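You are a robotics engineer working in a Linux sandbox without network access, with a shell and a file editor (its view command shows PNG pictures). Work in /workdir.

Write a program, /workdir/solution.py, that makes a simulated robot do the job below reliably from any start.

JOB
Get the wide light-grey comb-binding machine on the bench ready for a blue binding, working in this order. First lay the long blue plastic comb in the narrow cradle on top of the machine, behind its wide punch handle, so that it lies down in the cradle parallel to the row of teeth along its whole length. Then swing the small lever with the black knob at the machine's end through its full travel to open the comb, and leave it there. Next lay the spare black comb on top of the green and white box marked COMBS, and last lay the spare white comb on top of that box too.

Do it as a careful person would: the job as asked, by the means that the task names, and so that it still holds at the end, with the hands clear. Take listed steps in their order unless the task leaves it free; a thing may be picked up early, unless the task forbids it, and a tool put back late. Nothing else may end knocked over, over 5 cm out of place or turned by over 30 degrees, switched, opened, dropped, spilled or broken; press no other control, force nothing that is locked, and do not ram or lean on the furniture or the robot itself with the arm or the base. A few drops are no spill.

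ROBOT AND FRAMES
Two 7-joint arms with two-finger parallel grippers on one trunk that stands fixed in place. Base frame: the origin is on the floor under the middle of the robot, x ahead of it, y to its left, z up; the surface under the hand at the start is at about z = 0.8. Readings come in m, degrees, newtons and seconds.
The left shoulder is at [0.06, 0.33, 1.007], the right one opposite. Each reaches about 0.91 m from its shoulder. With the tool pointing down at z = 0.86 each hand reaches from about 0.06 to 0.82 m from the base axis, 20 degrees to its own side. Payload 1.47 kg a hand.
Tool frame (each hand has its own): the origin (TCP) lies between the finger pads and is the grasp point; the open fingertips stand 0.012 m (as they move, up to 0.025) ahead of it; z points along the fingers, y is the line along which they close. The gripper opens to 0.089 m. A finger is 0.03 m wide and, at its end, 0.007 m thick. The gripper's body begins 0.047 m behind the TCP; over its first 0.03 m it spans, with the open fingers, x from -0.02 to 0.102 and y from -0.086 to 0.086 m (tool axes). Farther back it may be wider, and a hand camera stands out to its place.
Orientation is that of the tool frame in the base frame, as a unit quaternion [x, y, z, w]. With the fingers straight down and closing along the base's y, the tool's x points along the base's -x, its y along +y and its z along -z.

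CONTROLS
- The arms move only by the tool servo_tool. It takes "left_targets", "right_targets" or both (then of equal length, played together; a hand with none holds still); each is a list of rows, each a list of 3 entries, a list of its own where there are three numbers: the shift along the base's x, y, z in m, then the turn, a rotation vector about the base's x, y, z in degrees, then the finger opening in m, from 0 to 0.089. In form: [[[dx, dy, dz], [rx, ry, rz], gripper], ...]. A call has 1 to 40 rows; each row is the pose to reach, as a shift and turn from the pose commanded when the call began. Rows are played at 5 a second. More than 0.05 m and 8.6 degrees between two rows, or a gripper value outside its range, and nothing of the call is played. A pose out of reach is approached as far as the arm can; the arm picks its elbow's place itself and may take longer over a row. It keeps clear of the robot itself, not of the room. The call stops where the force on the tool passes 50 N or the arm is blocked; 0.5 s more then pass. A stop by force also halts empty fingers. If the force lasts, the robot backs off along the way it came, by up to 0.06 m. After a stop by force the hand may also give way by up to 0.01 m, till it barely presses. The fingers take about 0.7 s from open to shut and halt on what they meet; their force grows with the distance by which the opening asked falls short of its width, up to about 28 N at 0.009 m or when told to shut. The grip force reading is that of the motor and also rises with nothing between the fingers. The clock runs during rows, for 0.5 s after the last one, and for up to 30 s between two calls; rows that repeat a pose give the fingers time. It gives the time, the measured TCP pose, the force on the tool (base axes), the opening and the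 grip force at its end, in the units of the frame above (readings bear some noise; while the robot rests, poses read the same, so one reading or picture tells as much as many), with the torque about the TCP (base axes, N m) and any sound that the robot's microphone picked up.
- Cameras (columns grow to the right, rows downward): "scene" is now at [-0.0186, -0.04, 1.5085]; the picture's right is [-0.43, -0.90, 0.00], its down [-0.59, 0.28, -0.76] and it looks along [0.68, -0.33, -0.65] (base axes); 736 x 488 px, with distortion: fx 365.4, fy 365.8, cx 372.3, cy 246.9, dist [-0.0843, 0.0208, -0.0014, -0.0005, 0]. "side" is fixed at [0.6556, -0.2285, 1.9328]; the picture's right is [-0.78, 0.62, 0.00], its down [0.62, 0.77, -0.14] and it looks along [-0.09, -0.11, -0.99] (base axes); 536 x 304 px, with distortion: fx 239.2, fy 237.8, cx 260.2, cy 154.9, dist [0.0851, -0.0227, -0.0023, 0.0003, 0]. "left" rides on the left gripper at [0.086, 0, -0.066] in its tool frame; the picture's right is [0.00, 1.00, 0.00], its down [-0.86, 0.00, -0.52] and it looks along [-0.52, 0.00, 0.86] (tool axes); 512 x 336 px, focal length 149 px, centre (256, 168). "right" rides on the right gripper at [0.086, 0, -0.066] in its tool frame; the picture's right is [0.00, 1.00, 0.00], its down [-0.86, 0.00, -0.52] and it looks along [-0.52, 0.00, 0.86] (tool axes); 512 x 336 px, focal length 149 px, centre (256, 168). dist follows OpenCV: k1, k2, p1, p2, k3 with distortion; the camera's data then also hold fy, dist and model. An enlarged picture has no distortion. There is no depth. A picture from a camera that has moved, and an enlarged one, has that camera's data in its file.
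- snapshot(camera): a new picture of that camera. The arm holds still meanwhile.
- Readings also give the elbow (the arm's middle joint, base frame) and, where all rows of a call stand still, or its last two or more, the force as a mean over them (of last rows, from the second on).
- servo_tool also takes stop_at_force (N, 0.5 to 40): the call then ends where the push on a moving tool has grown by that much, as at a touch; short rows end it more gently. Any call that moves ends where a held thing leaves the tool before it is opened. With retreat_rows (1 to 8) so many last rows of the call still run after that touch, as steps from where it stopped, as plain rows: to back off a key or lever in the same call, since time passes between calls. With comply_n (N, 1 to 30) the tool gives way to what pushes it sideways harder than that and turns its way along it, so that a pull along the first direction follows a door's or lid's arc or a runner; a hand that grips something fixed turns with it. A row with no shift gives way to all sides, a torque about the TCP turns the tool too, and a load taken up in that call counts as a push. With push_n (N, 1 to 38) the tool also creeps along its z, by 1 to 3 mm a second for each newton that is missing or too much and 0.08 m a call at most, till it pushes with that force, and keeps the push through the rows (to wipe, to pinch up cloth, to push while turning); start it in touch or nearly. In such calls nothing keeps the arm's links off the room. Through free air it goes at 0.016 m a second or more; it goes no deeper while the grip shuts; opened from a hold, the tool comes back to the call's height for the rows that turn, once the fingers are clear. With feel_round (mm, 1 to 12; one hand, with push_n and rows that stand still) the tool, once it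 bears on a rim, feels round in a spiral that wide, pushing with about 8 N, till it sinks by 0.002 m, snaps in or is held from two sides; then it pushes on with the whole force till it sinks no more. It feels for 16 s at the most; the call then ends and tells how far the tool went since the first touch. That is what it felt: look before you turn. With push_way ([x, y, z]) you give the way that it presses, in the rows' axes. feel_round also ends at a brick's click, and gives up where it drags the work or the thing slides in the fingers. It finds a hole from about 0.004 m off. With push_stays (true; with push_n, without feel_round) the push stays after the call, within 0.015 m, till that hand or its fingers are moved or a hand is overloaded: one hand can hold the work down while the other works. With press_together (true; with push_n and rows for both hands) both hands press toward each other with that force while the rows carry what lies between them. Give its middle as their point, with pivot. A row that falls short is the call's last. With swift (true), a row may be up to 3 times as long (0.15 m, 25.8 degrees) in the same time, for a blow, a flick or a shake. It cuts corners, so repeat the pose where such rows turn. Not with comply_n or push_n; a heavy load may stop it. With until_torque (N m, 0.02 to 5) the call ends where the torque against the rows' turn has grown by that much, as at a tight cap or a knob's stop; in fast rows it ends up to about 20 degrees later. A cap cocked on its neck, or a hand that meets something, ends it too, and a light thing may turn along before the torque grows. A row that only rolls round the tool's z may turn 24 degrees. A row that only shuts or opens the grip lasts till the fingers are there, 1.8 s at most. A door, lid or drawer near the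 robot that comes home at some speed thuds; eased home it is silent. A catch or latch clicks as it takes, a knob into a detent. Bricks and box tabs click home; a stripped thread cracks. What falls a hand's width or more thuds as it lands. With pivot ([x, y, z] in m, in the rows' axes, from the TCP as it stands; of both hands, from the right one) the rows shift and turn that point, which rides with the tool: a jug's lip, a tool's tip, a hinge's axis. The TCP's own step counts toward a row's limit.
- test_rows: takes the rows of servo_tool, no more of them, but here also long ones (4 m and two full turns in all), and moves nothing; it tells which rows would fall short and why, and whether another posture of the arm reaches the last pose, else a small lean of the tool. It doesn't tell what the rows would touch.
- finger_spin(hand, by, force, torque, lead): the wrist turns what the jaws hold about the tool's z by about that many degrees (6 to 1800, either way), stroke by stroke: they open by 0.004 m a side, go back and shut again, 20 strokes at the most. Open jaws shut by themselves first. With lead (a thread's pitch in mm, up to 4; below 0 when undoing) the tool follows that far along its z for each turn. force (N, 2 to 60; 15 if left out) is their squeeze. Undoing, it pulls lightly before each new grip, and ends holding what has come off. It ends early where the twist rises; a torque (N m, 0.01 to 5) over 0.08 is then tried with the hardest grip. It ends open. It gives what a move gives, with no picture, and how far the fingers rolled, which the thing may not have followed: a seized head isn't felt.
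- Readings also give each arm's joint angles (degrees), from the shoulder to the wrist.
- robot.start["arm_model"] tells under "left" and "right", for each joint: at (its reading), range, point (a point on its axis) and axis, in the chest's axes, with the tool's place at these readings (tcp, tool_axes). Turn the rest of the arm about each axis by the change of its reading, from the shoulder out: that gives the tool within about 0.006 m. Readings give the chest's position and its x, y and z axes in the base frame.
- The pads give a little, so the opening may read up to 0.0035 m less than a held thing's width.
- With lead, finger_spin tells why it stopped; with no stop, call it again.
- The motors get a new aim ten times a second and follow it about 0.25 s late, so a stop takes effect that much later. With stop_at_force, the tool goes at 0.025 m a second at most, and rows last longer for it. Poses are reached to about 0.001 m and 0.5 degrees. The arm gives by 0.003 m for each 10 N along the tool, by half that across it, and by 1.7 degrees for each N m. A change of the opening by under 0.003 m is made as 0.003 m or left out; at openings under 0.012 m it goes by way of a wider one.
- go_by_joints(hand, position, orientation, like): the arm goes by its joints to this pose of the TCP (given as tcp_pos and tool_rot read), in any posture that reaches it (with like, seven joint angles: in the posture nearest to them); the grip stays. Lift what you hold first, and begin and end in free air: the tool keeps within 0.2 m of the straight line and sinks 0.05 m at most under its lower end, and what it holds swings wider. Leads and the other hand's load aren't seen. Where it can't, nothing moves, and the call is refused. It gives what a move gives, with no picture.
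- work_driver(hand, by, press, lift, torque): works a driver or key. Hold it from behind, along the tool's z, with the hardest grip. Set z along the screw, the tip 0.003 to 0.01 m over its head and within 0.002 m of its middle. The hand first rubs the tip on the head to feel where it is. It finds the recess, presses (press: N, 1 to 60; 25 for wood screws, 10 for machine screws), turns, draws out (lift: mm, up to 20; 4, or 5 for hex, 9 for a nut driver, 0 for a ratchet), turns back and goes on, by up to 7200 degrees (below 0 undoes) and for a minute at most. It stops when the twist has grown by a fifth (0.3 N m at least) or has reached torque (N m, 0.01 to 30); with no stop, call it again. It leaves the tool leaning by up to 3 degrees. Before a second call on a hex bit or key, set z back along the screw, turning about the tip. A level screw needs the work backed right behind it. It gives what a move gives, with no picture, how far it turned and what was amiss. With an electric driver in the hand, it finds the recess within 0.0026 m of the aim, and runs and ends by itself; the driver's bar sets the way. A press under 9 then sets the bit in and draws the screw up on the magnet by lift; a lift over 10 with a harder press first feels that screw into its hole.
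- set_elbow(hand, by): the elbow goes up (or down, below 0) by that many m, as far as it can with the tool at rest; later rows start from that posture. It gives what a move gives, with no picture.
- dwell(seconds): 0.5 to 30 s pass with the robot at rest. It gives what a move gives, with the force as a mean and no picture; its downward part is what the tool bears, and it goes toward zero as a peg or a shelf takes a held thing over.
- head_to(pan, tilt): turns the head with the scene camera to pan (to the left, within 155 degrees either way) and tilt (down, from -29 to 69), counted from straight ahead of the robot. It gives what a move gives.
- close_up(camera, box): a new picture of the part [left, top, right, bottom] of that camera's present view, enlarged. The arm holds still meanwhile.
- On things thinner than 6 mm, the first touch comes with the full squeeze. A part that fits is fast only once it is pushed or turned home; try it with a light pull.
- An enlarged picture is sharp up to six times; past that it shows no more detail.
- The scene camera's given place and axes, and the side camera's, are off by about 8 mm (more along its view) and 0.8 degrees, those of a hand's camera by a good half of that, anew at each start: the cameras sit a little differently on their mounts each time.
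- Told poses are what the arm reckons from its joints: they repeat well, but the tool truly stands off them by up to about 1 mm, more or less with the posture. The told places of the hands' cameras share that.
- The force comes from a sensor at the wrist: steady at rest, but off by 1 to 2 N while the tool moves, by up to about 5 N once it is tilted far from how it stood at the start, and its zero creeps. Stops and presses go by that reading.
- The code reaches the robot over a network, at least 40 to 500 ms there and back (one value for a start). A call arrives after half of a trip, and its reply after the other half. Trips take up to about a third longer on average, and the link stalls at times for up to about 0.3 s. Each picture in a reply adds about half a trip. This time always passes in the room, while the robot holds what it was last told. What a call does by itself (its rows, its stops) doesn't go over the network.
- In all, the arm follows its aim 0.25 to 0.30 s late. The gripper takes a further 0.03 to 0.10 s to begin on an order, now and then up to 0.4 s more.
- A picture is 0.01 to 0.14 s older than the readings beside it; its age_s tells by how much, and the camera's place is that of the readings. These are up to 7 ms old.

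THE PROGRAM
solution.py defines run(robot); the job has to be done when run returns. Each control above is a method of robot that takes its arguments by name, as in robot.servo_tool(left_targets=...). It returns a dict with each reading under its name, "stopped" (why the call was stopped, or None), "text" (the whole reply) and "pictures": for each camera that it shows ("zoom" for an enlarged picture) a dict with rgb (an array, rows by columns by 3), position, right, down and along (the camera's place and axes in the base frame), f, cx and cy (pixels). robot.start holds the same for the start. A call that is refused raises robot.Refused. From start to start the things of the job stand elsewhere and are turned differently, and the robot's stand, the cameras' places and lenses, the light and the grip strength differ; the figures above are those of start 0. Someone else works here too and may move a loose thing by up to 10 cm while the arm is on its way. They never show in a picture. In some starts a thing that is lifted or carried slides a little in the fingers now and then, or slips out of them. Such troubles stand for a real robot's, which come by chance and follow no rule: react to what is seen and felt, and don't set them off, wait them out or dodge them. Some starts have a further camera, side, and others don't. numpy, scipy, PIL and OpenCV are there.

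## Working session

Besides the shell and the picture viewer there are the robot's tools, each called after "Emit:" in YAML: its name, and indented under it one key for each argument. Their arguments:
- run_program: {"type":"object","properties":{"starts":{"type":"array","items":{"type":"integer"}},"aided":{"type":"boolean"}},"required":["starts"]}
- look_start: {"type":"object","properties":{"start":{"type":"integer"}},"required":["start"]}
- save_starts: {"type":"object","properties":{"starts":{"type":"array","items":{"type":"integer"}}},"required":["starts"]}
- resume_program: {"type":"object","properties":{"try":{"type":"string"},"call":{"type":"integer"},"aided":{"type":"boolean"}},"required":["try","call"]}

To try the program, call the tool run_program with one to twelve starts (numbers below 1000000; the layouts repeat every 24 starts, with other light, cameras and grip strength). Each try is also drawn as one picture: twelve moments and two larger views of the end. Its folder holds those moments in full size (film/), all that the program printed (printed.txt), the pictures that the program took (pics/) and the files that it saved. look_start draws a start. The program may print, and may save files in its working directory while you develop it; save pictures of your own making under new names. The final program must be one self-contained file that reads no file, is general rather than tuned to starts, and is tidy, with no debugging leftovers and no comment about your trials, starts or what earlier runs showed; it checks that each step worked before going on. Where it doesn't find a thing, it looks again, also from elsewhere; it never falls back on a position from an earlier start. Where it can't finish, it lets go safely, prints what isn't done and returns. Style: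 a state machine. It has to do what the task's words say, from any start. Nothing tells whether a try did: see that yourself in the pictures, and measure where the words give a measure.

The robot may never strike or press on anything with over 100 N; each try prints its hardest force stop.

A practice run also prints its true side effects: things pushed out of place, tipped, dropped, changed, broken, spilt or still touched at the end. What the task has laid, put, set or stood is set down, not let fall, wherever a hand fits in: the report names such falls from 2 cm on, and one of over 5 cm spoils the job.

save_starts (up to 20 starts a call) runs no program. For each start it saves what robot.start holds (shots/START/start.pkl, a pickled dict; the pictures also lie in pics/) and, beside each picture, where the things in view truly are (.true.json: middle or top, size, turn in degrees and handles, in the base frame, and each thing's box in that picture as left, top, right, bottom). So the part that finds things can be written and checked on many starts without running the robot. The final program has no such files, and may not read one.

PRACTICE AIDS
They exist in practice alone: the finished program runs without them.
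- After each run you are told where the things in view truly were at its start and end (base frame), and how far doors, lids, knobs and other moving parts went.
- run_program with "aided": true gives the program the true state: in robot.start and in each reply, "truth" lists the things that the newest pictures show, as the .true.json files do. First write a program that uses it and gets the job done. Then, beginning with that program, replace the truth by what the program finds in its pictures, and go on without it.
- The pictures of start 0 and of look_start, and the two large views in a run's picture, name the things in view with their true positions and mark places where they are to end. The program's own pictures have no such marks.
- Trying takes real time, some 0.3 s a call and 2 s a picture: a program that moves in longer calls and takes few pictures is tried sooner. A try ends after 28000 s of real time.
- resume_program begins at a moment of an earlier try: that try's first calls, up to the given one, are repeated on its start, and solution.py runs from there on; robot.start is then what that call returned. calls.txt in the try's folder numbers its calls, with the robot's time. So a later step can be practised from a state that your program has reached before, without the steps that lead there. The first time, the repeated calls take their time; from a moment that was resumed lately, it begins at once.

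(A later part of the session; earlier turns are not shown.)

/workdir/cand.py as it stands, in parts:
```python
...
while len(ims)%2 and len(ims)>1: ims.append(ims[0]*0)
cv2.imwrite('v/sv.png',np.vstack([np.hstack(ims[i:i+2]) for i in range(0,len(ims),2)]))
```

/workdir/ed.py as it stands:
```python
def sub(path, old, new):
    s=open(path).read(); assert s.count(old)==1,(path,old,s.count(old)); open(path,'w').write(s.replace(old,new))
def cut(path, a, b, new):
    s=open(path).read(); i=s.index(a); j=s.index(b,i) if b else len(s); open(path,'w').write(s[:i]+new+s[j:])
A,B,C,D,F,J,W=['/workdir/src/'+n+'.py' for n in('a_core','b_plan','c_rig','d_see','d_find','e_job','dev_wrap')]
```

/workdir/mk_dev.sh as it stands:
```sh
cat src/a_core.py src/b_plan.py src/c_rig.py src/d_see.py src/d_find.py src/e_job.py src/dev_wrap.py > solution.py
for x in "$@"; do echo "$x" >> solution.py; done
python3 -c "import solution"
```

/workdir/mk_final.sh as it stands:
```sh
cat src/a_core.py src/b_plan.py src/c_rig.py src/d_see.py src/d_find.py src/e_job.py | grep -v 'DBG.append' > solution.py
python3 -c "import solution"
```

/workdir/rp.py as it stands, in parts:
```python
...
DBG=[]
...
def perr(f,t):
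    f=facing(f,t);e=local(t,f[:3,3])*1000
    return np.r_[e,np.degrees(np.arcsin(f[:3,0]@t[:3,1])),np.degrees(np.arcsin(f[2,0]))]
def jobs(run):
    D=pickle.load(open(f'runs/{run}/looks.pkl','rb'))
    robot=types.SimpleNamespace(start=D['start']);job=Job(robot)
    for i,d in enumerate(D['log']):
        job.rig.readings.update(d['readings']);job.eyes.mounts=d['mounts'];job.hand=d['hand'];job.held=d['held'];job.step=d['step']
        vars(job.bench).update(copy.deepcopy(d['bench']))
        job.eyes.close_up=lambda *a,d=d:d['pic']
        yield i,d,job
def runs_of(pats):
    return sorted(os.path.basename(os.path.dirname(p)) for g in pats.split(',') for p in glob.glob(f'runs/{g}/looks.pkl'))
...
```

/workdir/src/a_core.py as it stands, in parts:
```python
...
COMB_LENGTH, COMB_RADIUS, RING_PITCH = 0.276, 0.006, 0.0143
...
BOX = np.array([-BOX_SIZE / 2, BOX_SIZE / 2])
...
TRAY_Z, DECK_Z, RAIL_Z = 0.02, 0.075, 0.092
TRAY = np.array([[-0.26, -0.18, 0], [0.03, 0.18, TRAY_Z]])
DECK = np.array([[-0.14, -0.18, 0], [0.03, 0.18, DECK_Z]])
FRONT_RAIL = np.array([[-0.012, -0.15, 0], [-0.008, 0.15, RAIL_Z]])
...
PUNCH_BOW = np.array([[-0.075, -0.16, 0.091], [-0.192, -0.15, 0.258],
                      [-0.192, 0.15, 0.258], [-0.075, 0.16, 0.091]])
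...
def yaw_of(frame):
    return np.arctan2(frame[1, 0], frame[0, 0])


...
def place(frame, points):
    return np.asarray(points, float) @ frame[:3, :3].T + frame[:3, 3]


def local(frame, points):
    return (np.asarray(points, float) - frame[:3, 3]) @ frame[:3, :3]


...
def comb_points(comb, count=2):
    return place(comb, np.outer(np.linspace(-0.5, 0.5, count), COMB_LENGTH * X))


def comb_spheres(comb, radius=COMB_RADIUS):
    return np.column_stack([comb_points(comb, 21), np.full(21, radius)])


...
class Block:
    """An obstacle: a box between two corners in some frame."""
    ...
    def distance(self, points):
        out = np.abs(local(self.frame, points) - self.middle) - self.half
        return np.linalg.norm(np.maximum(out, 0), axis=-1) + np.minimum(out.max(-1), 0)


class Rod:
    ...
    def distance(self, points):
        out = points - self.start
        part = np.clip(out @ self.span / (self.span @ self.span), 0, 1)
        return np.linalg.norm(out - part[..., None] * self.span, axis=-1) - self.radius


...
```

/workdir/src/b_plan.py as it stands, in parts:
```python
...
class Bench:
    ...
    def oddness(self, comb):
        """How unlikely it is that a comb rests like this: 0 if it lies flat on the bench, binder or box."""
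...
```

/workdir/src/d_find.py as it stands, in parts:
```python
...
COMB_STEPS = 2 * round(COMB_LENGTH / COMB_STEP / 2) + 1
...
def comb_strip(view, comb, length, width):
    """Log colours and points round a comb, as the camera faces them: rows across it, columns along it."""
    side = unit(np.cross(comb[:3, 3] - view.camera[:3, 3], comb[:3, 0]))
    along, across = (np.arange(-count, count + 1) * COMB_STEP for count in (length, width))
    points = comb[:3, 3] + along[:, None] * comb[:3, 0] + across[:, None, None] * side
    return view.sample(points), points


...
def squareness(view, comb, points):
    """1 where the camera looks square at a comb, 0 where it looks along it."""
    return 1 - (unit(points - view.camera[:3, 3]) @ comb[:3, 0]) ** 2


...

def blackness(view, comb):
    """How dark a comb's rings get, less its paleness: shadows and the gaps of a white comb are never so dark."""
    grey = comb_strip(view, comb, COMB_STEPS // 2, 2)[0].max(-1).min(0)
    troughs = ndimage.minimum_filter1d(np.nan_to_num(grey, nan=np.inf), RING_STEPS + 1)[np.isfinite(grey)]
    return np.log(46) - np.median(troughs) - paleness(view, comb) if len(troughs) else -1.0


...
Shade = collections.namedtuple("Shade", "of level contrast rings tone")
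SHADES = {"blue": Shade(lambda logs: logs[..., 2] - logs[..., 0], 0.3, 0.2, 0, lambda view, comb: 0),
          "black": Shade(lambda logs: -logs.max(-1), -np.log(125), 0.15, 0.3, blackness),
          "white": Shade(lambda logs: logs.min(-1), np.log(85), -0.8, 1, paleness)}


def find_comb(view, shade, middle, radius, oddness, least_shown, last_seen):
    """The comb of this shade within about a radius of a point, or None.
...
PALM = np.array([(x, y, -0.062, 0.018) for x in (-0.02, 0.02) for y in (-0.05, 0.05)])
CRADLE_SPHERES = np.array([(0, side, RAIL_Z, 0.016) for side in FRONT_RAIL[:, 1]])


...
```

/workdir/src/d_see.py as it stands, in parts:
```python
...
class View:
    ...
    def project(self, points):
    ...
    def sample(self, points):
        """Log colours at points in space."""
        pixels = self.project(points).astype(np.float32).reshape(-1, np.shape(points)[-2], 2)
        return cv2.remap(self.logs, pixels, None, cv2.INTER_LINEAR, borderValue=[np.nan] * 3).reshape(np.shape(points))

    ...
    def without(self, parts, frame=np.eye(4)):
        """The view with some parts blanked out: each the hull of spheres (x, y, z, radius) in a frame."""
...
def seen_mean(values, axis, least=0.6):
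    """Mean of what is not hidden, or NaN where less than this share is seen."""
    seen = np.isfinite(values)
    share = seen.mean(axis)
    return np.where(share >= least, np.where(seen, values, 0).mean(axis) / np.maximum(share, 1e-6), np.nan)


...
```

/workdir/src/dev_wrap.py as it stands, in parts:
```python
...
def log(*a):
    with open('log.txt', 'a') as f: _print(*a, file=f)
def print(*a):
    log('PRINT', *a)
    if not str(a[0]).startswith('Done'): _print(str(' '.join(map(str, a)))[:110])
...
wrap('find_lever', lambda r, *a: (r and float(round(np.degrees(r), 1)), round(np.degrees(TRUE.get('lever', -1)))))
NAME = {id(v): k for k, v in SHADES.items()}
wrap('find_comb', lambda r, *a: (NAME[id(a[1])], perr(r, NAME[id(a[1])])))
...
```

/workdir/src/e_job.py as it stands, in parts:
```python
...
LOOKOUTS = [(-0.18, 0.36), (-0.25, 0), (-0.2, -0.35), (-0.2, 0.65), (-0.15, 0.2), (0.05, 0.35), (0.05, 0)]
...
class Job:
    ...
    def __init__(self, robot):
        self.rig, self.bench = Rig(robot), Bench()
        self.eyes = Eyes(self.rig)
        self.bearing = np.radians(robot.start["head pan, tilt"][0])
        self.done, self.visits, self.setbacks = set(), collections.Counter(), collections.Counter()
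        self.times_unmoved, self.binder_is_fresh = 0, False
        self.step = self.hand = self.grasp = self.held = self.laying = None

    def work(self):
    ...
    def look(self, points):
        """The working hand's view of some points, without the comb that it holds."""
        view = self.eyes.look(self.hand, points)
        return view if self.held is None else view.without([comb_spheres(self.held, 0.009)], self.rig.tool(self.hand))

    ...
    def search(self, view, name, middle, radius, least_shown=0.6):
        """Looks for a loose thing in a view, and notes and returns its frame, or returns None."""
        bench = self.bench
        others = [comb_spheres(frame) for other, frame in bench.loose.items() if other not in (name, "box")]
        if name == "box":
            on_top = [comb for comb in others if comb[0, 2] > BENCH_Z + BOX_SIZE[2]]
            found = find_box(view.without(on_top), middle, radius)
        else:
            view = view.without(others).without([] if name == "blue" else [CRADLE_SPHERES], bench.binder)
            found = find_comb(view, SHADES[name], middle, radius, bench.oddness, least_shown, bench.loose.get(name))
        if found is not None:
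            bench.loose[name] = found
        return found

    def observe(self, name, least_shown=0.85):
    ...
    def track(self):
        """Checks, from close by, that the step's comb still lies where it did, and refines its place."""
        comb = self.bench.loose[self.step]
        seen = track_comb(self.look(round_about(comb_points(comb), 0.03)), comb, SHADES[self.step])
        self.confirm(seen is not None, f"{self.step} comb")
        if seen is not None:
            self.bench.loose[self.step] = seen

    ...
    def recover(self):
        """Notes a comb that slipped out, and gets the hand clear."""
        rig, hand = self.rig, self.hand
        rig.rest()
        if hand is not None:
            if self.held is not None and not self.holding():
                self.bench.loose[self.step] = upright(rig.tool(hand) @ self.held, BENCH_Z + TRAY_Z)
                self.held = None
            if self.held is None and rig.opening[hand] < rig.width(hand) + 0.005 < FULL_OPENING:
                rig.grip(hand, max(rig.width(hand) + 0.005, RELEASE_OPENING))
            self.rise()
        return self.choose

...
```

```bash
cd /workdir; cat > /tmp/e4.py <<'EOF'
from ed import *
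sub(F, '''          "white": Shade(lambda logs: logs.min(-1), np.log(85), -0.8, 1, paleness)}
''', '''          "white": Shade(lambda logs: logs.min(-1), np.log(85), -0.8, 1, paleness)}
# A white comb that has fallen may show only its back: a plain bar, much like the binder's and the box's edges.
WHITE_BACK = Shade(lambda logs: 3 * logs.min(-1), 3 * np.log(120), 0.1, 0, lambda view, comb: 0)
''')
sub(F, '''CRADLE_SPHERES = np.array([(0, side, RAIL_Z, 0.016) for side in FRONT_RAIL[:, 1]])
''', '''CRADLE_HULL = np.array([(0, side, RAIL_Z, 0.016) for side in FRONT_RAIL[:, 1]])
TRAY_HULL, DECK_HULL, BOX_HULL = (np.array([(*corner, 0.004) for corner in itertools.product(*corners.T)])
                                  for corners in (TRAY, DECK, BOX))
BINDER_HULLS = [TRAY_HULL, DECK_HULL, *(np.array([(*end, 0.01) for end in PUNCH_BOW[i:i + 2]]) for i in range(3))]
''')
sub(J, '''        self.times_unmoved, self.binder_is_fresh = 0, False
''', '''        self.times_unmoved, self.binder_is_fresh = 0, False
        self.shades, self.fallen = dict(SHADES), set()
''')
sub(J, '''            view = view.without(others).without([] if name == "blue" else [CRADLE_SPHERES], bench.binder)
            found = find_comb(view, SHADES[name], middle, radius, bench.oddness, least_shown, bench.loose.get(name))
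        if found is not None:
            bench.loose[name] = found
        return found
''', '''            for view, shade in self.guises(view.without(others), name):
                found = find_comb(view, shade, middle, radius, bench.oddness, least_shown, bench.loose.get(name))
                if found is not None:
                    self.shades[name] = shade
                    break
        if found is not None:
            bench.loose[name] = found
        return found

    def guises(self, view, colour):
        """Each shade that a comb may show, with the view less what could be taken for it."""
        binder, box, comb = self.bench.binder, self.bench.loose.get("box"), self.bench.loose.get(colour)
        view = view.without([] if colour == "blue" else [CRADLE_HULL], binder)
        yield view, SHADES[colour]
        if colour == "white" and colour in self.fallen and box is not None:
            at_box = comb is not None and Block(box, BOX).distance(comb[:3, 3]) < 2 * COMB_RADIUS
            yield view.without(BINDER_HULLS, binder).without([] if at_box else [BOX_HULL], box), WHITE_BACK
''')
sub(J, '''comb, SHADES[self.step])
        self.confirm''', '''comb, self.shades[self.step])
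        self.confirm''')
sub(J, '''                self.held = None
            if self.held is None and rig.opening''', '''                self.held = None
                self.fallen.add(self.step)
            if self.held is None and rig.opening''')
sub(W, '''NAME = {id(v): k for k, v in SHADES.items()}''', '''NAME = {id(v): k for k, v in SHADES.items()} | {id(WHITE_BACK): 'white'}''')
EOF
PYTHONPATH=. python3 /tmp/e4.py
cat > t_back.py <<'EOF'
from rp import *
for run in runs_of(sys.argv[1]):
    n=0
    for i,d,job in jobs(run):
        if d['state'] not in('locate','find_things') or d['step']!='white' or i<int(sys.argv[2]): continue
        n+=1
        if n>int(sys.argv[3]): break
        view=job.look(None);T=d['true']['white'];b=job.bench;job.fallen.add('white')
        pts=comb_points(T,21);shown=np.mean(np.isfinite(view.sample(pts[None])[0,:,0])*squareness(view,T,pts))
        v=list(job.guises(view.without([comb_spheres(f) for o,f in b.loose.items() if o not in('white','box')]),'white'))[1][0]
        C=[];sh=WHITE_BACK._replace(tone=lambda v,c:(C.append(c),0)[1]);DBG.clear()
        mid=T[:3,3] if d['state']=='locate' else place(b.binder,(*LOOKOUTS[(n-2)%7],TRAY_Z))
        f=find_comb(v,sh,mid,0.22,b.oddness,0.6,None)
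        print(run,i,round(shown,2),None if f is None else perr(f,T).round())
        for c,x in zip(C,DBG):
            if x[1]>0.3*x[2] and x[2]>0.5: print('     ',local(b.binder,c[:3,3]),round(np.degrees(yaw_of(c)-yaw_of(b.binder))),np.round(x[1:3],2),b.oddness(c))
EOF
python3 t_back.py 019_start3 34 22
```

```text
019_start3 34 0.92 [-1. -1.  0. -0.  0.]
      [-0.15  0.2   0.01] 0 [0.57 0.91] 0
      [-0.14  0.23  0.01] 180 [0.57 0.92] 0
      [-0.24  0.21  0.01] 178 [0.41 0.79] 0
019_start3 35 0.92 [-2. -4.  0. -0.  0.]
      [-0.14  0.22  0.01] 1 [0.65 0.89] 0
      [-0.15  0.2   0.01] 0 [0.45 0.82] 0
019_start3 36 0.93 None
      [-0.14  0.23  0.01] -1 [0.32 0.52] 0
019_start3 37 0.0 None
019_start3 38 0.41 None
019_start3 39 0.93 [ 2. -4.  0.  0.  0.]
      [-0.14  0.22  0.01] 1 [0.56 0.94] 0
      [0.01 0.22 0.01] 175 [0.21 0.64] 0
019_start3 40 0.84 [ 1. -3.  0. -1.  0.]
      [-0.14  0.22  0.01] 0 [0.55 0.84] 0
      [0.29 0.47 0.01] 91 [0.32 0.89] 0
      [0.29 0.48 0.01] 93 [0.33 0.9 ] 0
019_start3 41 0.46 None
019_start3 42 0.81 [-2. -4.  0. -0.  0.]
      [-0.14  0.22  0.01] 1 [0.58 0.78] 0
      [-0.14  0.2   0.01] 180 [0.38 0.7 ] 0
019_start3 43 0.92 None
      [-0.14  0.23  0.01] 0 [0.33 0.51] 0
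019_start3 44 0.66 None
019_start3 45 0.84 None
019_start3 46 0.95 [-0. -3.  0. -0.  0.]
      [-0.14  0.23  0.01] 0 [0.57 0.95] 0
019_start3 47 0.74 [ 0. -5.  0. -0.  0.]
      [-0.14  0.22  0.01] 0 [0.52 0.74] 0
      [-0.25  0.22  0.01] 4 [0.21 0.52] 0
019_start3 48 0.8 None
019_start3 49 0.96 [ 2. -6.  0. -1.  0.]
      [-0.14  0.22  0.01] 0 [0.7  0.97] 0
      [-0.08  0.22  0.01] 178 [0.51 0.94] 0
      [-0.02  0.22  0.01] 4 [0.31 0.72] 0
019_start3 50 0.97 None
019_start3 51 0.0 None
      [ 0.06 -0.31  0.01] 87 [0.21 0.57] 0
019_start3 52 0.46 None
019_start3 53 0.95 [ 3. -4.  0. -0.  0.]
      [-0.38 -0.07  0.01] 90 [0.49 0.81] 0
      [-0.14  0.22  0.01] 0 [0.57 0.95] 0
      [-0.35 -0.05  0.05] 100 [0.59 0.96] 0.12
019_start3 54 0.91 [ 0. -3.  0. -1.  0.]
      [-0.14  0.22  0.01] 0 [0.62 0.92] 0
      [-0.27  0.22  0.01] 4 [0.24 0.6 ] 0
      [-0.25  0.22  0.01] 178 [0.27 0.67] 0
019_start3 55 0.46 None
```

```bash
cd /workdir; cat > /tmp/e5.py <<'EOF'
from ed import *
sub(F, '''def blackness(view, comb):''', '''def whiteness(view, comb):
    """How much whiter a comb's middle is than the lighter of its two surroundings: a strip between shadows is not."""
    rows = np.nan_to_num(seen_mean(comb_strip(view, comb, COMB_STEPS // 2, 20)[0].min(-1), 1, 0.3))
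    return 3 * (rows[19:22].max() - max(np.quantile(side, 0.75) for side in (rows[:15], rows[-15:])) - 0.1)


def blackness(view, comb):''')
sub(F, '''0.1, 0, lambda view, comb: 0)
''', '''0.1, 0, whiteness)
''')
EOF
PYTHONPATH=. python3 /tmp/e5.py; sed -i 's/(C.append(c),0)\[1\]/(C.append(c),whiteness(v,c))[1]/; s/np.round(x\[1:3\],2)/np.round(x[1:],2)/' t_back.py; python3 t_back.py 019_start3 34 22 | grep -v "0.0 None"
```

```text
019_start3 34 0.92 [-1. -1.  0. -0.  0.]
      [-0.15  0.2   0.01] 0 [ 0.57  0.91  0.13 -1.15] 0
      [-0.14  0.23  0.01] 180 [ 0.57  0.92  0.17 -0.12] 0
      [-0.24  0.21  0.01] 178 [ 0.41  0.79  0.14 -0.8 ] 0
019_start3 35 0.92 [-2. -4.  0. -0.  0.]
      [-0.14  0.22  0.01] 1 [ 0.65  0.89  0.65 -0.05] 0
      [-0.15  0.2   0.01] 0 [ 0.45  0.82  0.03 -1.15] 0
019_start3 36 0.93 None
      [-0.14  0.23  0.01] -1 [0.32 0.52 0.26 0.03] 0
019_start3 38 0.41 None
019_start3 39 0.93 [ 2. -4.  0.  0.  0.]
      [-0.14  0.22  0.01] 1 [ 0.56  0.94  0.1  -0.12] 0
      [0.01 0.22 0.01] 175 [ 0.21  0.64  0.06 -0.15] 0
019_start3 40 0.84 [ 1. -3.  0. -1.  0.]
      [-0.14  0.22  0.01] 0 [ 0.55  0.84  0.3  -0.09] 0
      [0.29 0.47 0.01] 91 [0.32 0.89 0.15 0.54] 0
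      [0.29 0.48 0.01] 93 [ 0.33  0.9   0.14 -0.06] 0
019_start3 41 0.46 None
019_start3 42 0.81 [-2. -4.  0. -0.  0.]
      [-0.14  0.22  0.01] 1 [ 0.58  0.78  0.72 -0.06] 0
      [-0.14  0.2   0.01] 180 [ 0.38  0.7   0.08 -1.09] 0
019_start3 43 0.92 None
      [-0.14  0.23  0.01] 0 [0.33 0.51 0.29 0.05] 0
019_start3 44 0.66 None
019_start3 45 0.84 None
019_start3 46 0.95 [-0. -3.  0. -0.  0.]
      [-0.14  0.23  0.01] 0 [ 0.57  0.95  0.04 -0.07] 0
019_start3 47 0.74 [ 0. -5.  0. -0.  0.]
      [-0.14  0.22  0.01] 0 [ 0.52  0.74  0.52 -0.11] 0
      [-0.25  0.22  0.01] 4 [ 0.21  0.52  0.29 -0.38] 0
019_start3 48 0.8 None
019_start3 49 0.96 [ 2. -6.  0. -1.  0.]
      [-0.14  0.22  0.01] 0 [ 0.7   0.97  0.65 -0.08] 0
      [-0.08  0.22  0.01] 178 [ 0.51  0.94  0.45 -0.13] 0
      [-0.02  0.22  0.01] 4 [ 0.31  0.72  0.21 -0.13] 0
019_start3 50 0.97 None
      [ 0.06 -0.31  0.01] 87 [0.21 0.57 0.19 0.26] 0
019_start3 52 0.46 None
019_start3 53 0.95 [-244. -295.    0.   89.    0.]
      [-0.38 -0.07  0.01] 90 [0.49 0.81 0.02 7.04] 0
      [-0.14  0.22  0.01] 0 [ 0.57  0.95  0.08 -0.16] 0
      [-0.35 -0.05  0.05] 100 [0.59 0.96 0.08 4.61] 0.12
019_start3 54 0.91 [ 0. -3.  0. -1.  0.]
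      [-0.14  0.22  0.01] 0 [ 0.62  0.92  0.4  -0.09] 0
      [-0.27  0.22  0.01] 4 [ 0.24  0.6   0.22 -0.27] 0
      [-0.25  0.22  0.01] 178 [ 0.27  0.67  0.1  -0.2 ] 0
019_start3 55 0.46 None
```

```bash
cd /workdir; cat > t_back2.py <<'EOF'
from rp import *
ims=[]
for a in sys.argv[1:]:
  run,k=a.split(':')
  for i,d,job in jobs(run):
    if i==int(k):
        view=job.look(None);b=job.bench;job.fallen.add('white');T=d['true']['white']
        v=list(job.guises(view.without([comb_spheres(f) for o,f in b.loose.items() if o not in('white','box')]),'white'))[1][0]
        C=[];sh=WHITE_BACK._replace(tone=lambda v,c:(C.append(c),whiteness(v,c))[1]);DBG.clear()
        find_comb(v,sh,T[:3,3],0.3,b.oddness,0.6,None)
        im=cv2.resize(np.nan_to_num(np.exp(v.logs)-15,nan=120).clip(0,255).astype(np.uint8)[...,::-1],None,fx=1.4,fy=1.4,interpolation=cv2.INTER_CUBIC)
        for n,(comb,x) in enumerate(zip(C,DBG)):
            P=((view.project(comb_points(comb))+0.5)*1.4).astype(int);cv2.line(im,tuple(P[0]),tuple(P[1]),(0,0,255),1);cv2.putText(im,str(n),tuple(P[0]),0,0.5,(255,0,255),2)
            print(a,n,perr(comb,T).round(),np.round(x[1:],2),job.bench.oddness(comb))
        ims.append(im)
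cv2.imwrite('v/sv.png',np.hstack(ims))
EOF
python3 t_back2.py 019_start3:53 019_start3:50
```

```text
019_start3:53 0 [-215. -289.   42.  -72.   15.] [0.59 0.96 0.06 5.  ] 0.12
019_start3:53 1 [ 2. -4.  0. -0.  0.] [ 0.57  0.95  0.08 -0.17] 0
019_start3:53 2 [-215. -344.   44.  -71.   15.] [0.58 0.94 0.07 4.42] 0.12
019_start3:53 3 [-245. -366.    0.   86.    0.] [0.39 0.65 0.06 6.58] 0
019_start3:50 0 [-526. -133.    0.  -14.    0.] [ 0.07  0.11  0.3  -7.16] 0
019_start3:50 1 [-514. -162.    0.    0.    0.] [0.1  0.17 0.27 1.58] 0
019_start3:50 2 [-511. -165.    0.    2.    0.] [0.1  0.18 0.23 1.71] 0
019_start3:50 3 [ 66. 455.   0. -86.   0.] [ 0.04  0.06  0.32 -0.3 ] 0
```

View /workdir/v/sv.png

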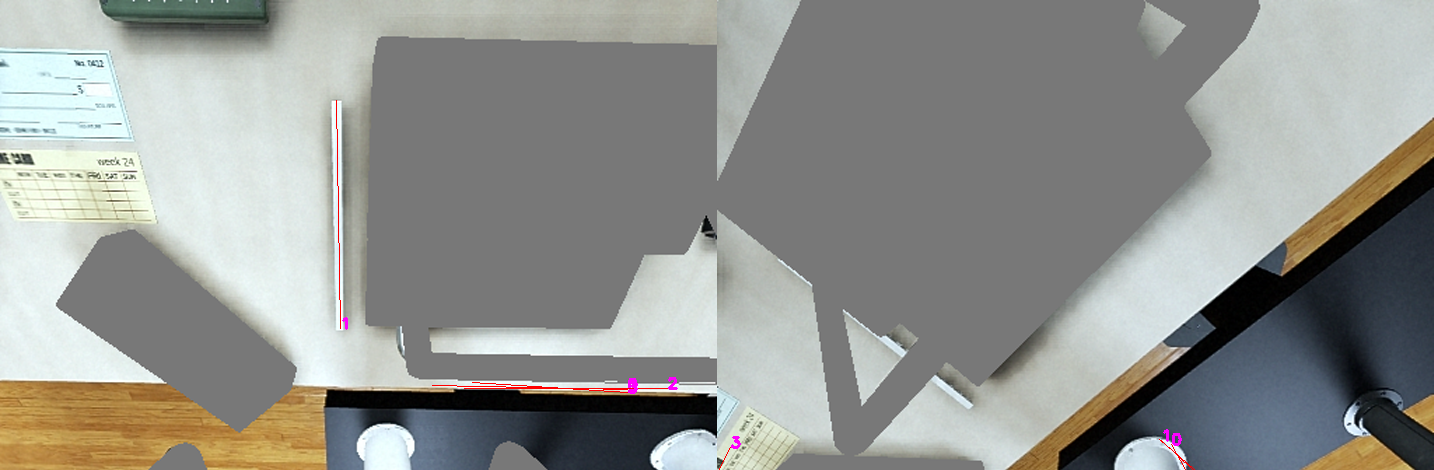

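```bash
cd /workdir; cat > /tmp/e6.py <<'EOF'
from ed import *
cut(F, '''def whiteness(view, comb):''', '''def blackness(view, comb):''', '''def whiteness(view, comb):
    """Above 0 where a comb's middle is whiter than both its surroundings, unlike a strip of bench between shadows."""
    rows = seen_mean(comb_strip(view, comb, COMB_STEPS // 2, 20)[0].min(-1), 1, 0.3)
    sides = np.fmax.reduce([rows[:15], rows[-15:]], 1)
    return np.nan_to_num(3 * (rows[19:22].max() - sides.max() - 0.06), nan=-1)


''')
EOF
PYTHONPATH=. python3 /tmp/e6.py; python3 t_back.py 019_start3 34 22 | grep -v "0.0 None" | awk '!/^     /{printf "\n%s",$0} /^     /{printf " | %s",$(NF-1)}' | sed 's/019_start3//'; sh mk_dev.sh "ROLL = {'white': 1}" "SKIP = {'blue', 'lever'}" "MOST_VISITS = 8"
```

```text
 34 0.92 [-1. -1.  0. -0.  0.] | ] | ] | ]
 35 0.92 [-2. -4.  0. -0.  0.] | 0.05] | ]
 36 0.93 None | 0.11]
 38 0.41 None
 39 0.93 [ 2. -4.  0.  0.  0.] | -0.02] | -0.04]
 40 0.84 [ 1. -3.  0. -1.  0.] | ] | 0.28] | -0.12]
 41 0.46 None
 42 0.81 [-2. -4.  0. -0.  0.] | 0.03] | ]
 43 0.92 None | 0.14]
 44 0.66 None
 45 0.84 None
 46 0.95 [-0. -3.  0. -0.  0.] | 0.04]
 47 0.74 [ 0. -5.  0. -0.  0.] | -0.01] | -0.27]
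 48 0.8 None
 49 0.96 [ 2. -6.  0. -1.  0.] | 0.02] | -0.03] | -0.03]
 50 0.97 None | 0.19]
 52 0.46 None
 53 0.95 [ 3. -4.  0. -0.  0.] | ] | -0.06] | ]
 54 0.91 [ 0. -3.  0. -1.  0.] | 0.02] | -0.16] | ]
 55 0.46 None
```

Emit:
run_program:
  starts: [12,5,8,20]
  aided: true

```text
start 12: the program ran to its end; ended at 294 s after 152 calls; force stops 0; side effects: none; picture: runs/021_start12/film.png
truly, at the start (base frame, m): binding comb middle [0.33, -0.1, 0.806], turned 90.0 degrees; comb cradle top [0.65, -0.1, 0.875], turned -90.0 degrees; comb opening lever middle [0.64, -0.288, 0.928], turned to 0.0 degrees (shut 0.0, open 70.0); binding comb middle [0.52, 0.14, 0.806], turned 0.0 degrees; comb box middle [0.392, 0.39, 0.83], turned 75.0 degrees; binding comb middle [0.52, 0.18, 0.806], turned 0.0 degrees; comb binder lever middle [0.491, -0.1, 1.011], turned to -0.0 degrees (shut 0.0, open 55.0); comb binder middle [0.535, -0.1, 0.846], turned -90.0 degrees
truly, at the end (base frame, m): binding comb middle [0.33, -0.1, 0.806], turned 90.0 degrees; comb cradle top [0.65, -0.1, 0.875], turned -90.0 degrees; comb opening lever middle [0.64, -0.288, 0.928], turned to 0.0 degrees (shut 0.0, open 70.0); binding comb middle [0.375, 0.396, 0.866], turned 75.0 degrees; comb box middle [0.392, 0.39, 0.83], turned 75.0 degrees; binding comb middle [0.409, 0.383, 0.866], turned -104.0 degrees
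truly, parts that move: comb opening lever turns from 0 (shut) to 70 (open) degrees: 0 at the start, 0 to 0 on the way, 0 at the end; comb binder lever turns from 0 (shut) to 55 (open) degrees: -0 at the start, -0 to -0 on the way, -0 at the end; check writer lever turns from 0 (shut) to 55 (open) degrees: -0 at the start, -0 to -0 on the way, -0 at the end
carry: the white comb is not in the fingers

start 5: the program ran to its end; ended at 279 s after 155 calls; force stops 0; side effects: none; picture: runs/021_start5/film.png
truly, at the start (base frame, m): binding comb middle [0.23, -0.05, 0.806], turned 90.0 degrees; comb cradle top [0.55, -0.05, 0.875], turned -90.0 degrees; comb opening lever middle [0.54, -0.238, 0.928], turned to 0.0 degrees (shut 0.0, open 70.0); binding comb middle [0.42, 0.19, 0.806], turned 0.0 degrees; comb box middle [0.26, 0.438, 0.83], turned -59.0 degrees; binding comb middle [0.42, 0.23, 0.806], turned 0.0 degrees; comb binder lever middle [0.391, -0.05, 1.011], turned to -0.0 degrees (shut 0.0, open 55.0); comb binder middle [0.435, -0.05, 0.846], turned -90.0 degrees
truly, at the end (base frame, m): binding comb middle [0.23, -0.05, 0.806], turned 90.0 degrees; comb cradle top [0.55, -0.05, 0.875], turned -90.0 degrees; comb opening lever middle [0.54, -0.238, 0.928], turned to 0.0 degrees (shut 0.0, open 70.0); binding comb middle [0.277, 0.447, 0.866], turned -59.0 degrees; comb box middle [0.26, 0.438, 0.83], turned -59.0 degrees; binding comb middle [0.24, 0.427, 0.866], turned 122.0 degrees
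truly, parts that move: comb opening lever turns from 0 (shut) to 70 (open) degrees: 0 at the start, 0 to 0 on the way, 0 at the end; comb binder lever turns from 0 (shut) to 55 (open) degrees: -0 at the start, -0 to -0 on the way, -0 at the end; check writer lever turns from 0 (shut) to 55 (open) degrees: -0 at the start, -0 to -0 on the way, -0 at the end; time stamp print bar slides from 0 (shut) to 2 (open) mm: -0 at the start, -0 to -0 on the way, -0 at the end; sharpener crank turns from 0 (shut) to 360 (open) degrees: 0 at the start, 0 to 0 on the way, 0 at the end; seal embosser lever turns from 0 (shut) to 55 (open) degrees: -0 at the start, -0 to -0 on the way, -0 at the end
carry: the white comb is not in the fingers

start 8: the program ran to its end; ended at 291 s after 167 calls; force stops 0; side effects: none; picture: runs/021_start8/film.png
truly, at the start (base frame, m): binding comb middle [0.33, 0.3, 0.806], turned 90.0 degrees; comb cradle top [0.65, 0.3, 0.875], turned -90.0 degrees; comb opening lever middle [0.64, 0.112, 0.928], turned to 0.0 degrees (shut 0.0, open 70.0); binding comb middle [0.52, 0.54, 0.806], turned 0.0 degrees; comb box middle [0.414, 0.82, 0.83], turned 97.0 degrees; binding comb middle [0.52, 0.58, 0.806], turned 0.0 degrees; comb binder lever middle [0.491, 0.3, 1.011], turned to -0.0 degrees (shut 0.0, open 55.0); ink pad middle [0.586, -0.02, 0.808], turned -90.0 degrees; rubber stamp middle [0.576, -0.15, 0.839], turned -90.0 degrees; comb binder middle [0.535, 0.3, 0.846], turned -90.0 degrees
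truly, at the end (base frame, m): binding comb middle [0.33, 0.3, 0.806], turned 90.0 degrees; comb cradle top [0.65, 0.3, 0.875], turned -90.0 degrees; comb opening lever middle [0.64, 0.112, 0.928], turned to 0.0 degrees (shut 0.0, open 70.0); binding comb middle [0.392, 0.818, 0.866], turned 97.0 degrees; comb box middle [0.414, 0.82, 0.83], turned 97.0 degrees; binding comb middle [0.434, 0.823, 0.866], turned -83.0 degrees
truly, parts that move: comb opening lever turns from 0 (shut) to 70 (open) degrees: 0 at the start, 0 to 0 on the way, 0 at the end; comb binder lever turns from 0 (shut) to 55 (open) degrees: -0 at the start, -0 to -0 on the way, -0 at the end; sharpener crank turns from 0 (shut) to 360 (open) degrees: 0 at the start, 0 to 0 on the way, 0 at the end; time stamp print bar slides from 0 (shut) to 2 (open) mm: -0 at the start, -0 to -0 on the way, -0 at the end; check writer lever turns from 0 (shut) to 55 (open) degrees: -0 at the start, -0 to -0 on the way, -0 at the end
carry: the white comb is not in the fingers

start 20: the program ran to its end; ended at 275 s after 147 calls; force stops 0; side effects: none; picture: runs/021_start20/film.png
truly, at the start (base frame, m): binding comb middle [0.28, 0.05, 0.806], turned 90.0 degrees; comb cradle top [0.6, 0.05, 0.875], turned -90.0 degrees; comb opening lever middle [0.59, -0.138, 0.928], turned to 0.0 degrees (shut 0.0, open 70.0); binding comb middle [0.47, 0.29, 0.806], turned 0.0 degrees; comb box middle [0.366, 0.535, 0.83], turned -100.0 degrees; binding comb middle [0.47, 0.33, 0.806], turned 0.0 degrees; comb binder lever middle [0.441, 0.05, 1.011], turned to -0.0 degrees (shut 0.0, open 55.0); comb binder middle [0.485, 0.05, 0.846], turned -90.0 degrees; ink pad middle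 [0.536, -0.27, 0.808], turned -90.0 degrees
truly, at the end (base frame, m): binding comb middle [0.28, 0.05, 0.806], turned 90.0 degrees; comb cradle top [0.6, 0.05, 0.875], turned -90.0 degrees; comb opening lever middle [0.59, -0.138, 0.928], turned to 0.0 degrees (shut 0.0, open 70.0); binding comb middle [0.388, 0.531, 0.866], turned 79.0 degrees; comb box middle [0.366, 0.535, 0.83], turned -100.0 degrees; binding comb middle [0.345, 0.538, 0.866], turned -100.0 degrees
truly, parts that move: comb opening lever turns from 0 (shut) to 70 (open) degrees: 0 at the start, 0 to 0 on the way, 0 at the end; comb binder lever turns from 0 (shut) to 55 (open) degrees: -0 at the start, -0 to -0 on the way, -0 at the end; time stamp print bar slides from 0 (shut) to 2 (open) mm: -0 at the start, -0 to -0 on the way, -0 at the end; sharpener crank turns from 0 (shut) to 360 (open) degrees: 0 at the start, 0 to 0 on the way, 0 at the end; check writer lever turns from 0 (shut) to 55 (open) degrees: -0 at the start, -0 to -0 on the way, -0 at the end
carry: the white comb is not in the fingers
```

```bash
cd /workdir; for s in 12 5 8 20; do echo == $s; grep -v '^  \. ' runs/021_start$s/log.txt | awk '/sabotage/{f=1} f' | grep -E "white|track_comb|feel" | grep -v "off \[0. 0. 0.\]" | grep -v STATE | cut -c1-170; done
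```

```text
== 12
PRINT carry: the white comb is not in the fingers
   TRUE white off [ -0. -18. -22.] tilt 90
  find_comb #19 ('white', None) 
  find_comb #19 ('white', [1.9, 2.8, 0.0, -0.4, 0.0]) comb[0.63,0.95,0.34,0.21]
  track_comb #23 [1.9, 0.2, 0.0, -0.3, 0.0] track[0.51,0.74,0.0,0.3] wave[0.04]
  feel -2.0
  track_comb #24 [1.8, 3.4, 0.0, -0.1, 0.0] track[0.3,0.5,0.24,0.36] wave[0.11]
  feel -0.0
   TRUE white off [0. 2. 0.] tilt 90
   TRUE white off [-1.  0.  0.] tilt 90
  find_comb #26 ('white', None) 
  find_comb #26 ('white', [4.6, -0.7, 0.0, 0.0, 0.0]) comb[0.6,0.93,0.22,-0.09] comb[0.46,0.93,0.06,-0.27]
PRINT Done: laying the white comb on the box
== 5
PRINT carry: the white comb is not in the fingers
   TRUE white off [ -1. -21. -22.] tilt 90
  find_comb #19 ('white', None) 
  find_comb #19 ('white', [-2.9, -0.6, 0.0, 0.5, 0.0]) comb[0.66,0.95,0.48,0.2] comb[0.33,0.95,0.22,-0.46]
  track_comb #23 [-3.0, -2.7, 0.0, 0.6, 0.0] track[0.24,0.4,0.24,0.24] wave[0.05]
  feel -2.8
  track_comb #24 [-2.8, -0.0, 0.0, 1.5, 0.0] track[0.15,0.24,0.0,0.48] wave[0.35]
  feel 0.7
   TRUE white off [-2.  3. -1.] tilt 90
  find_comb #26 ('white', None) 
  find_comb #26 ('white', [-0.7, -1.4, 0.0, -0.9, 0.0]) comb[0.64,0.94,0.41,-0.19] comb[0.46,0.95,0.06,-0.52]
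PRINT Done: laying the white comb on the box
== 8
PRINT carry: the white comb is not in the fingers
   TRUE white off [ -0. -33. -22.] tilt 180
  find_comb #20 ('white', [0.4, 0.6, 0.0, -0.0, 0.0]) comb[0.65,0.93,1.01,0.66]
  track_comb #22 [-0.0, -1.3, 0.0, -0.5, 0.0] track[0.36,0.54,0.0,0.33] wave[0.98]
  feel -0.4
   TRUE white off [-1. 20.  0.] tilt 180
  find_comb #23 ('white', [-2.7, -3.7, 0.0, 0.3, 0.0]) comb[0.64,0.92,1.05,0.4]
  track_comb #27 [-0.9, -1.9, 0.0, 0.5, 0.0] track[0.5,0.72,0.0,0.24] wave[0.96]
  feel -1.6
  track_comb #28 [-1.1, -1.9, 0.0, 0.3, 0.0] track[0.22,0.39,0.0,0.06] wave[0.98]
  feel 0.7
   TRUE white off [-0.  0. -1.] tilt 180
  find_comb #30 ('white', [-2.0, -3.3, 0.0, 0.4, 0.0]) comb[0.71,0.94,1.09,0.8] comb[0.47,0.94,0.92,0.73]
PRINT Done: laying the white comb on the box
== 20
PRINT carry: the white comb is not in the fingers
   TRUE white off [ -2.  -5. -22.] tilt 0
  find_comb #19 ('white', [-2.7, 1.5, 0.0, 0.2, 0.0]) comb[0.67,0.95,1.09,0.65] comb[0.59,0.95,1.0,0.61]
  track_comb #23 [-0.2, 2.1, 0.0, -0.0, 0.0] track[0.44,0.64,0.0,0.12] wave[1.03]
  feel -2.2
  track_comb #24 [-0.2, 0.3, 0.0, 0.2, 0.0] track[0.19,0.32,0.0,0.24] wave[0.99]
  feel 0.1
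  find_comb #26 ('white', [-2.2, 1.1, 0.0, -0.4, 0.0]) comb[0.68,0.93,1.08,1.0] comb[0.48,0.91,0.96,0.64]
PRINT Done: laying the white comb on the box
```

```bash
cd /workdir; cat > /tmp/e7.py <<'EOF'
from ed import *
sub(J, '''        self.times_unmoved, self.binder_is_fresh = 0, False
        self.shades, self.fallen = dict(SHADES), set()
''', '''        self.times_unmoved, self.binder_is_fresh = 0, False
        self.shades, self.a_comb_fell = dict(SHADES), False
''')
sub(J, 'colour in self.fallen and', 'self.a_comb_fell and')
sub(J, '''                self.held = None
                self.fallen.add(self.step)
''', '''                self.held, self.a_comb_fell = None, True
''')
EOF
PYTHONPATH=. python3 /tmp/e7.py; sh mk_final.sh; python3 unused.py | grep -v "name _"; awk 'length>120{print FNR": "$0}' solution.py; grep -nE "DBG|truth|open\(|pickle|SAB" solution.py; cp solution.py final_v1.py; md5sum solution.py
```

```text
def run
b321c60bd642f3f4492ba35d61261c45  solution.py
```

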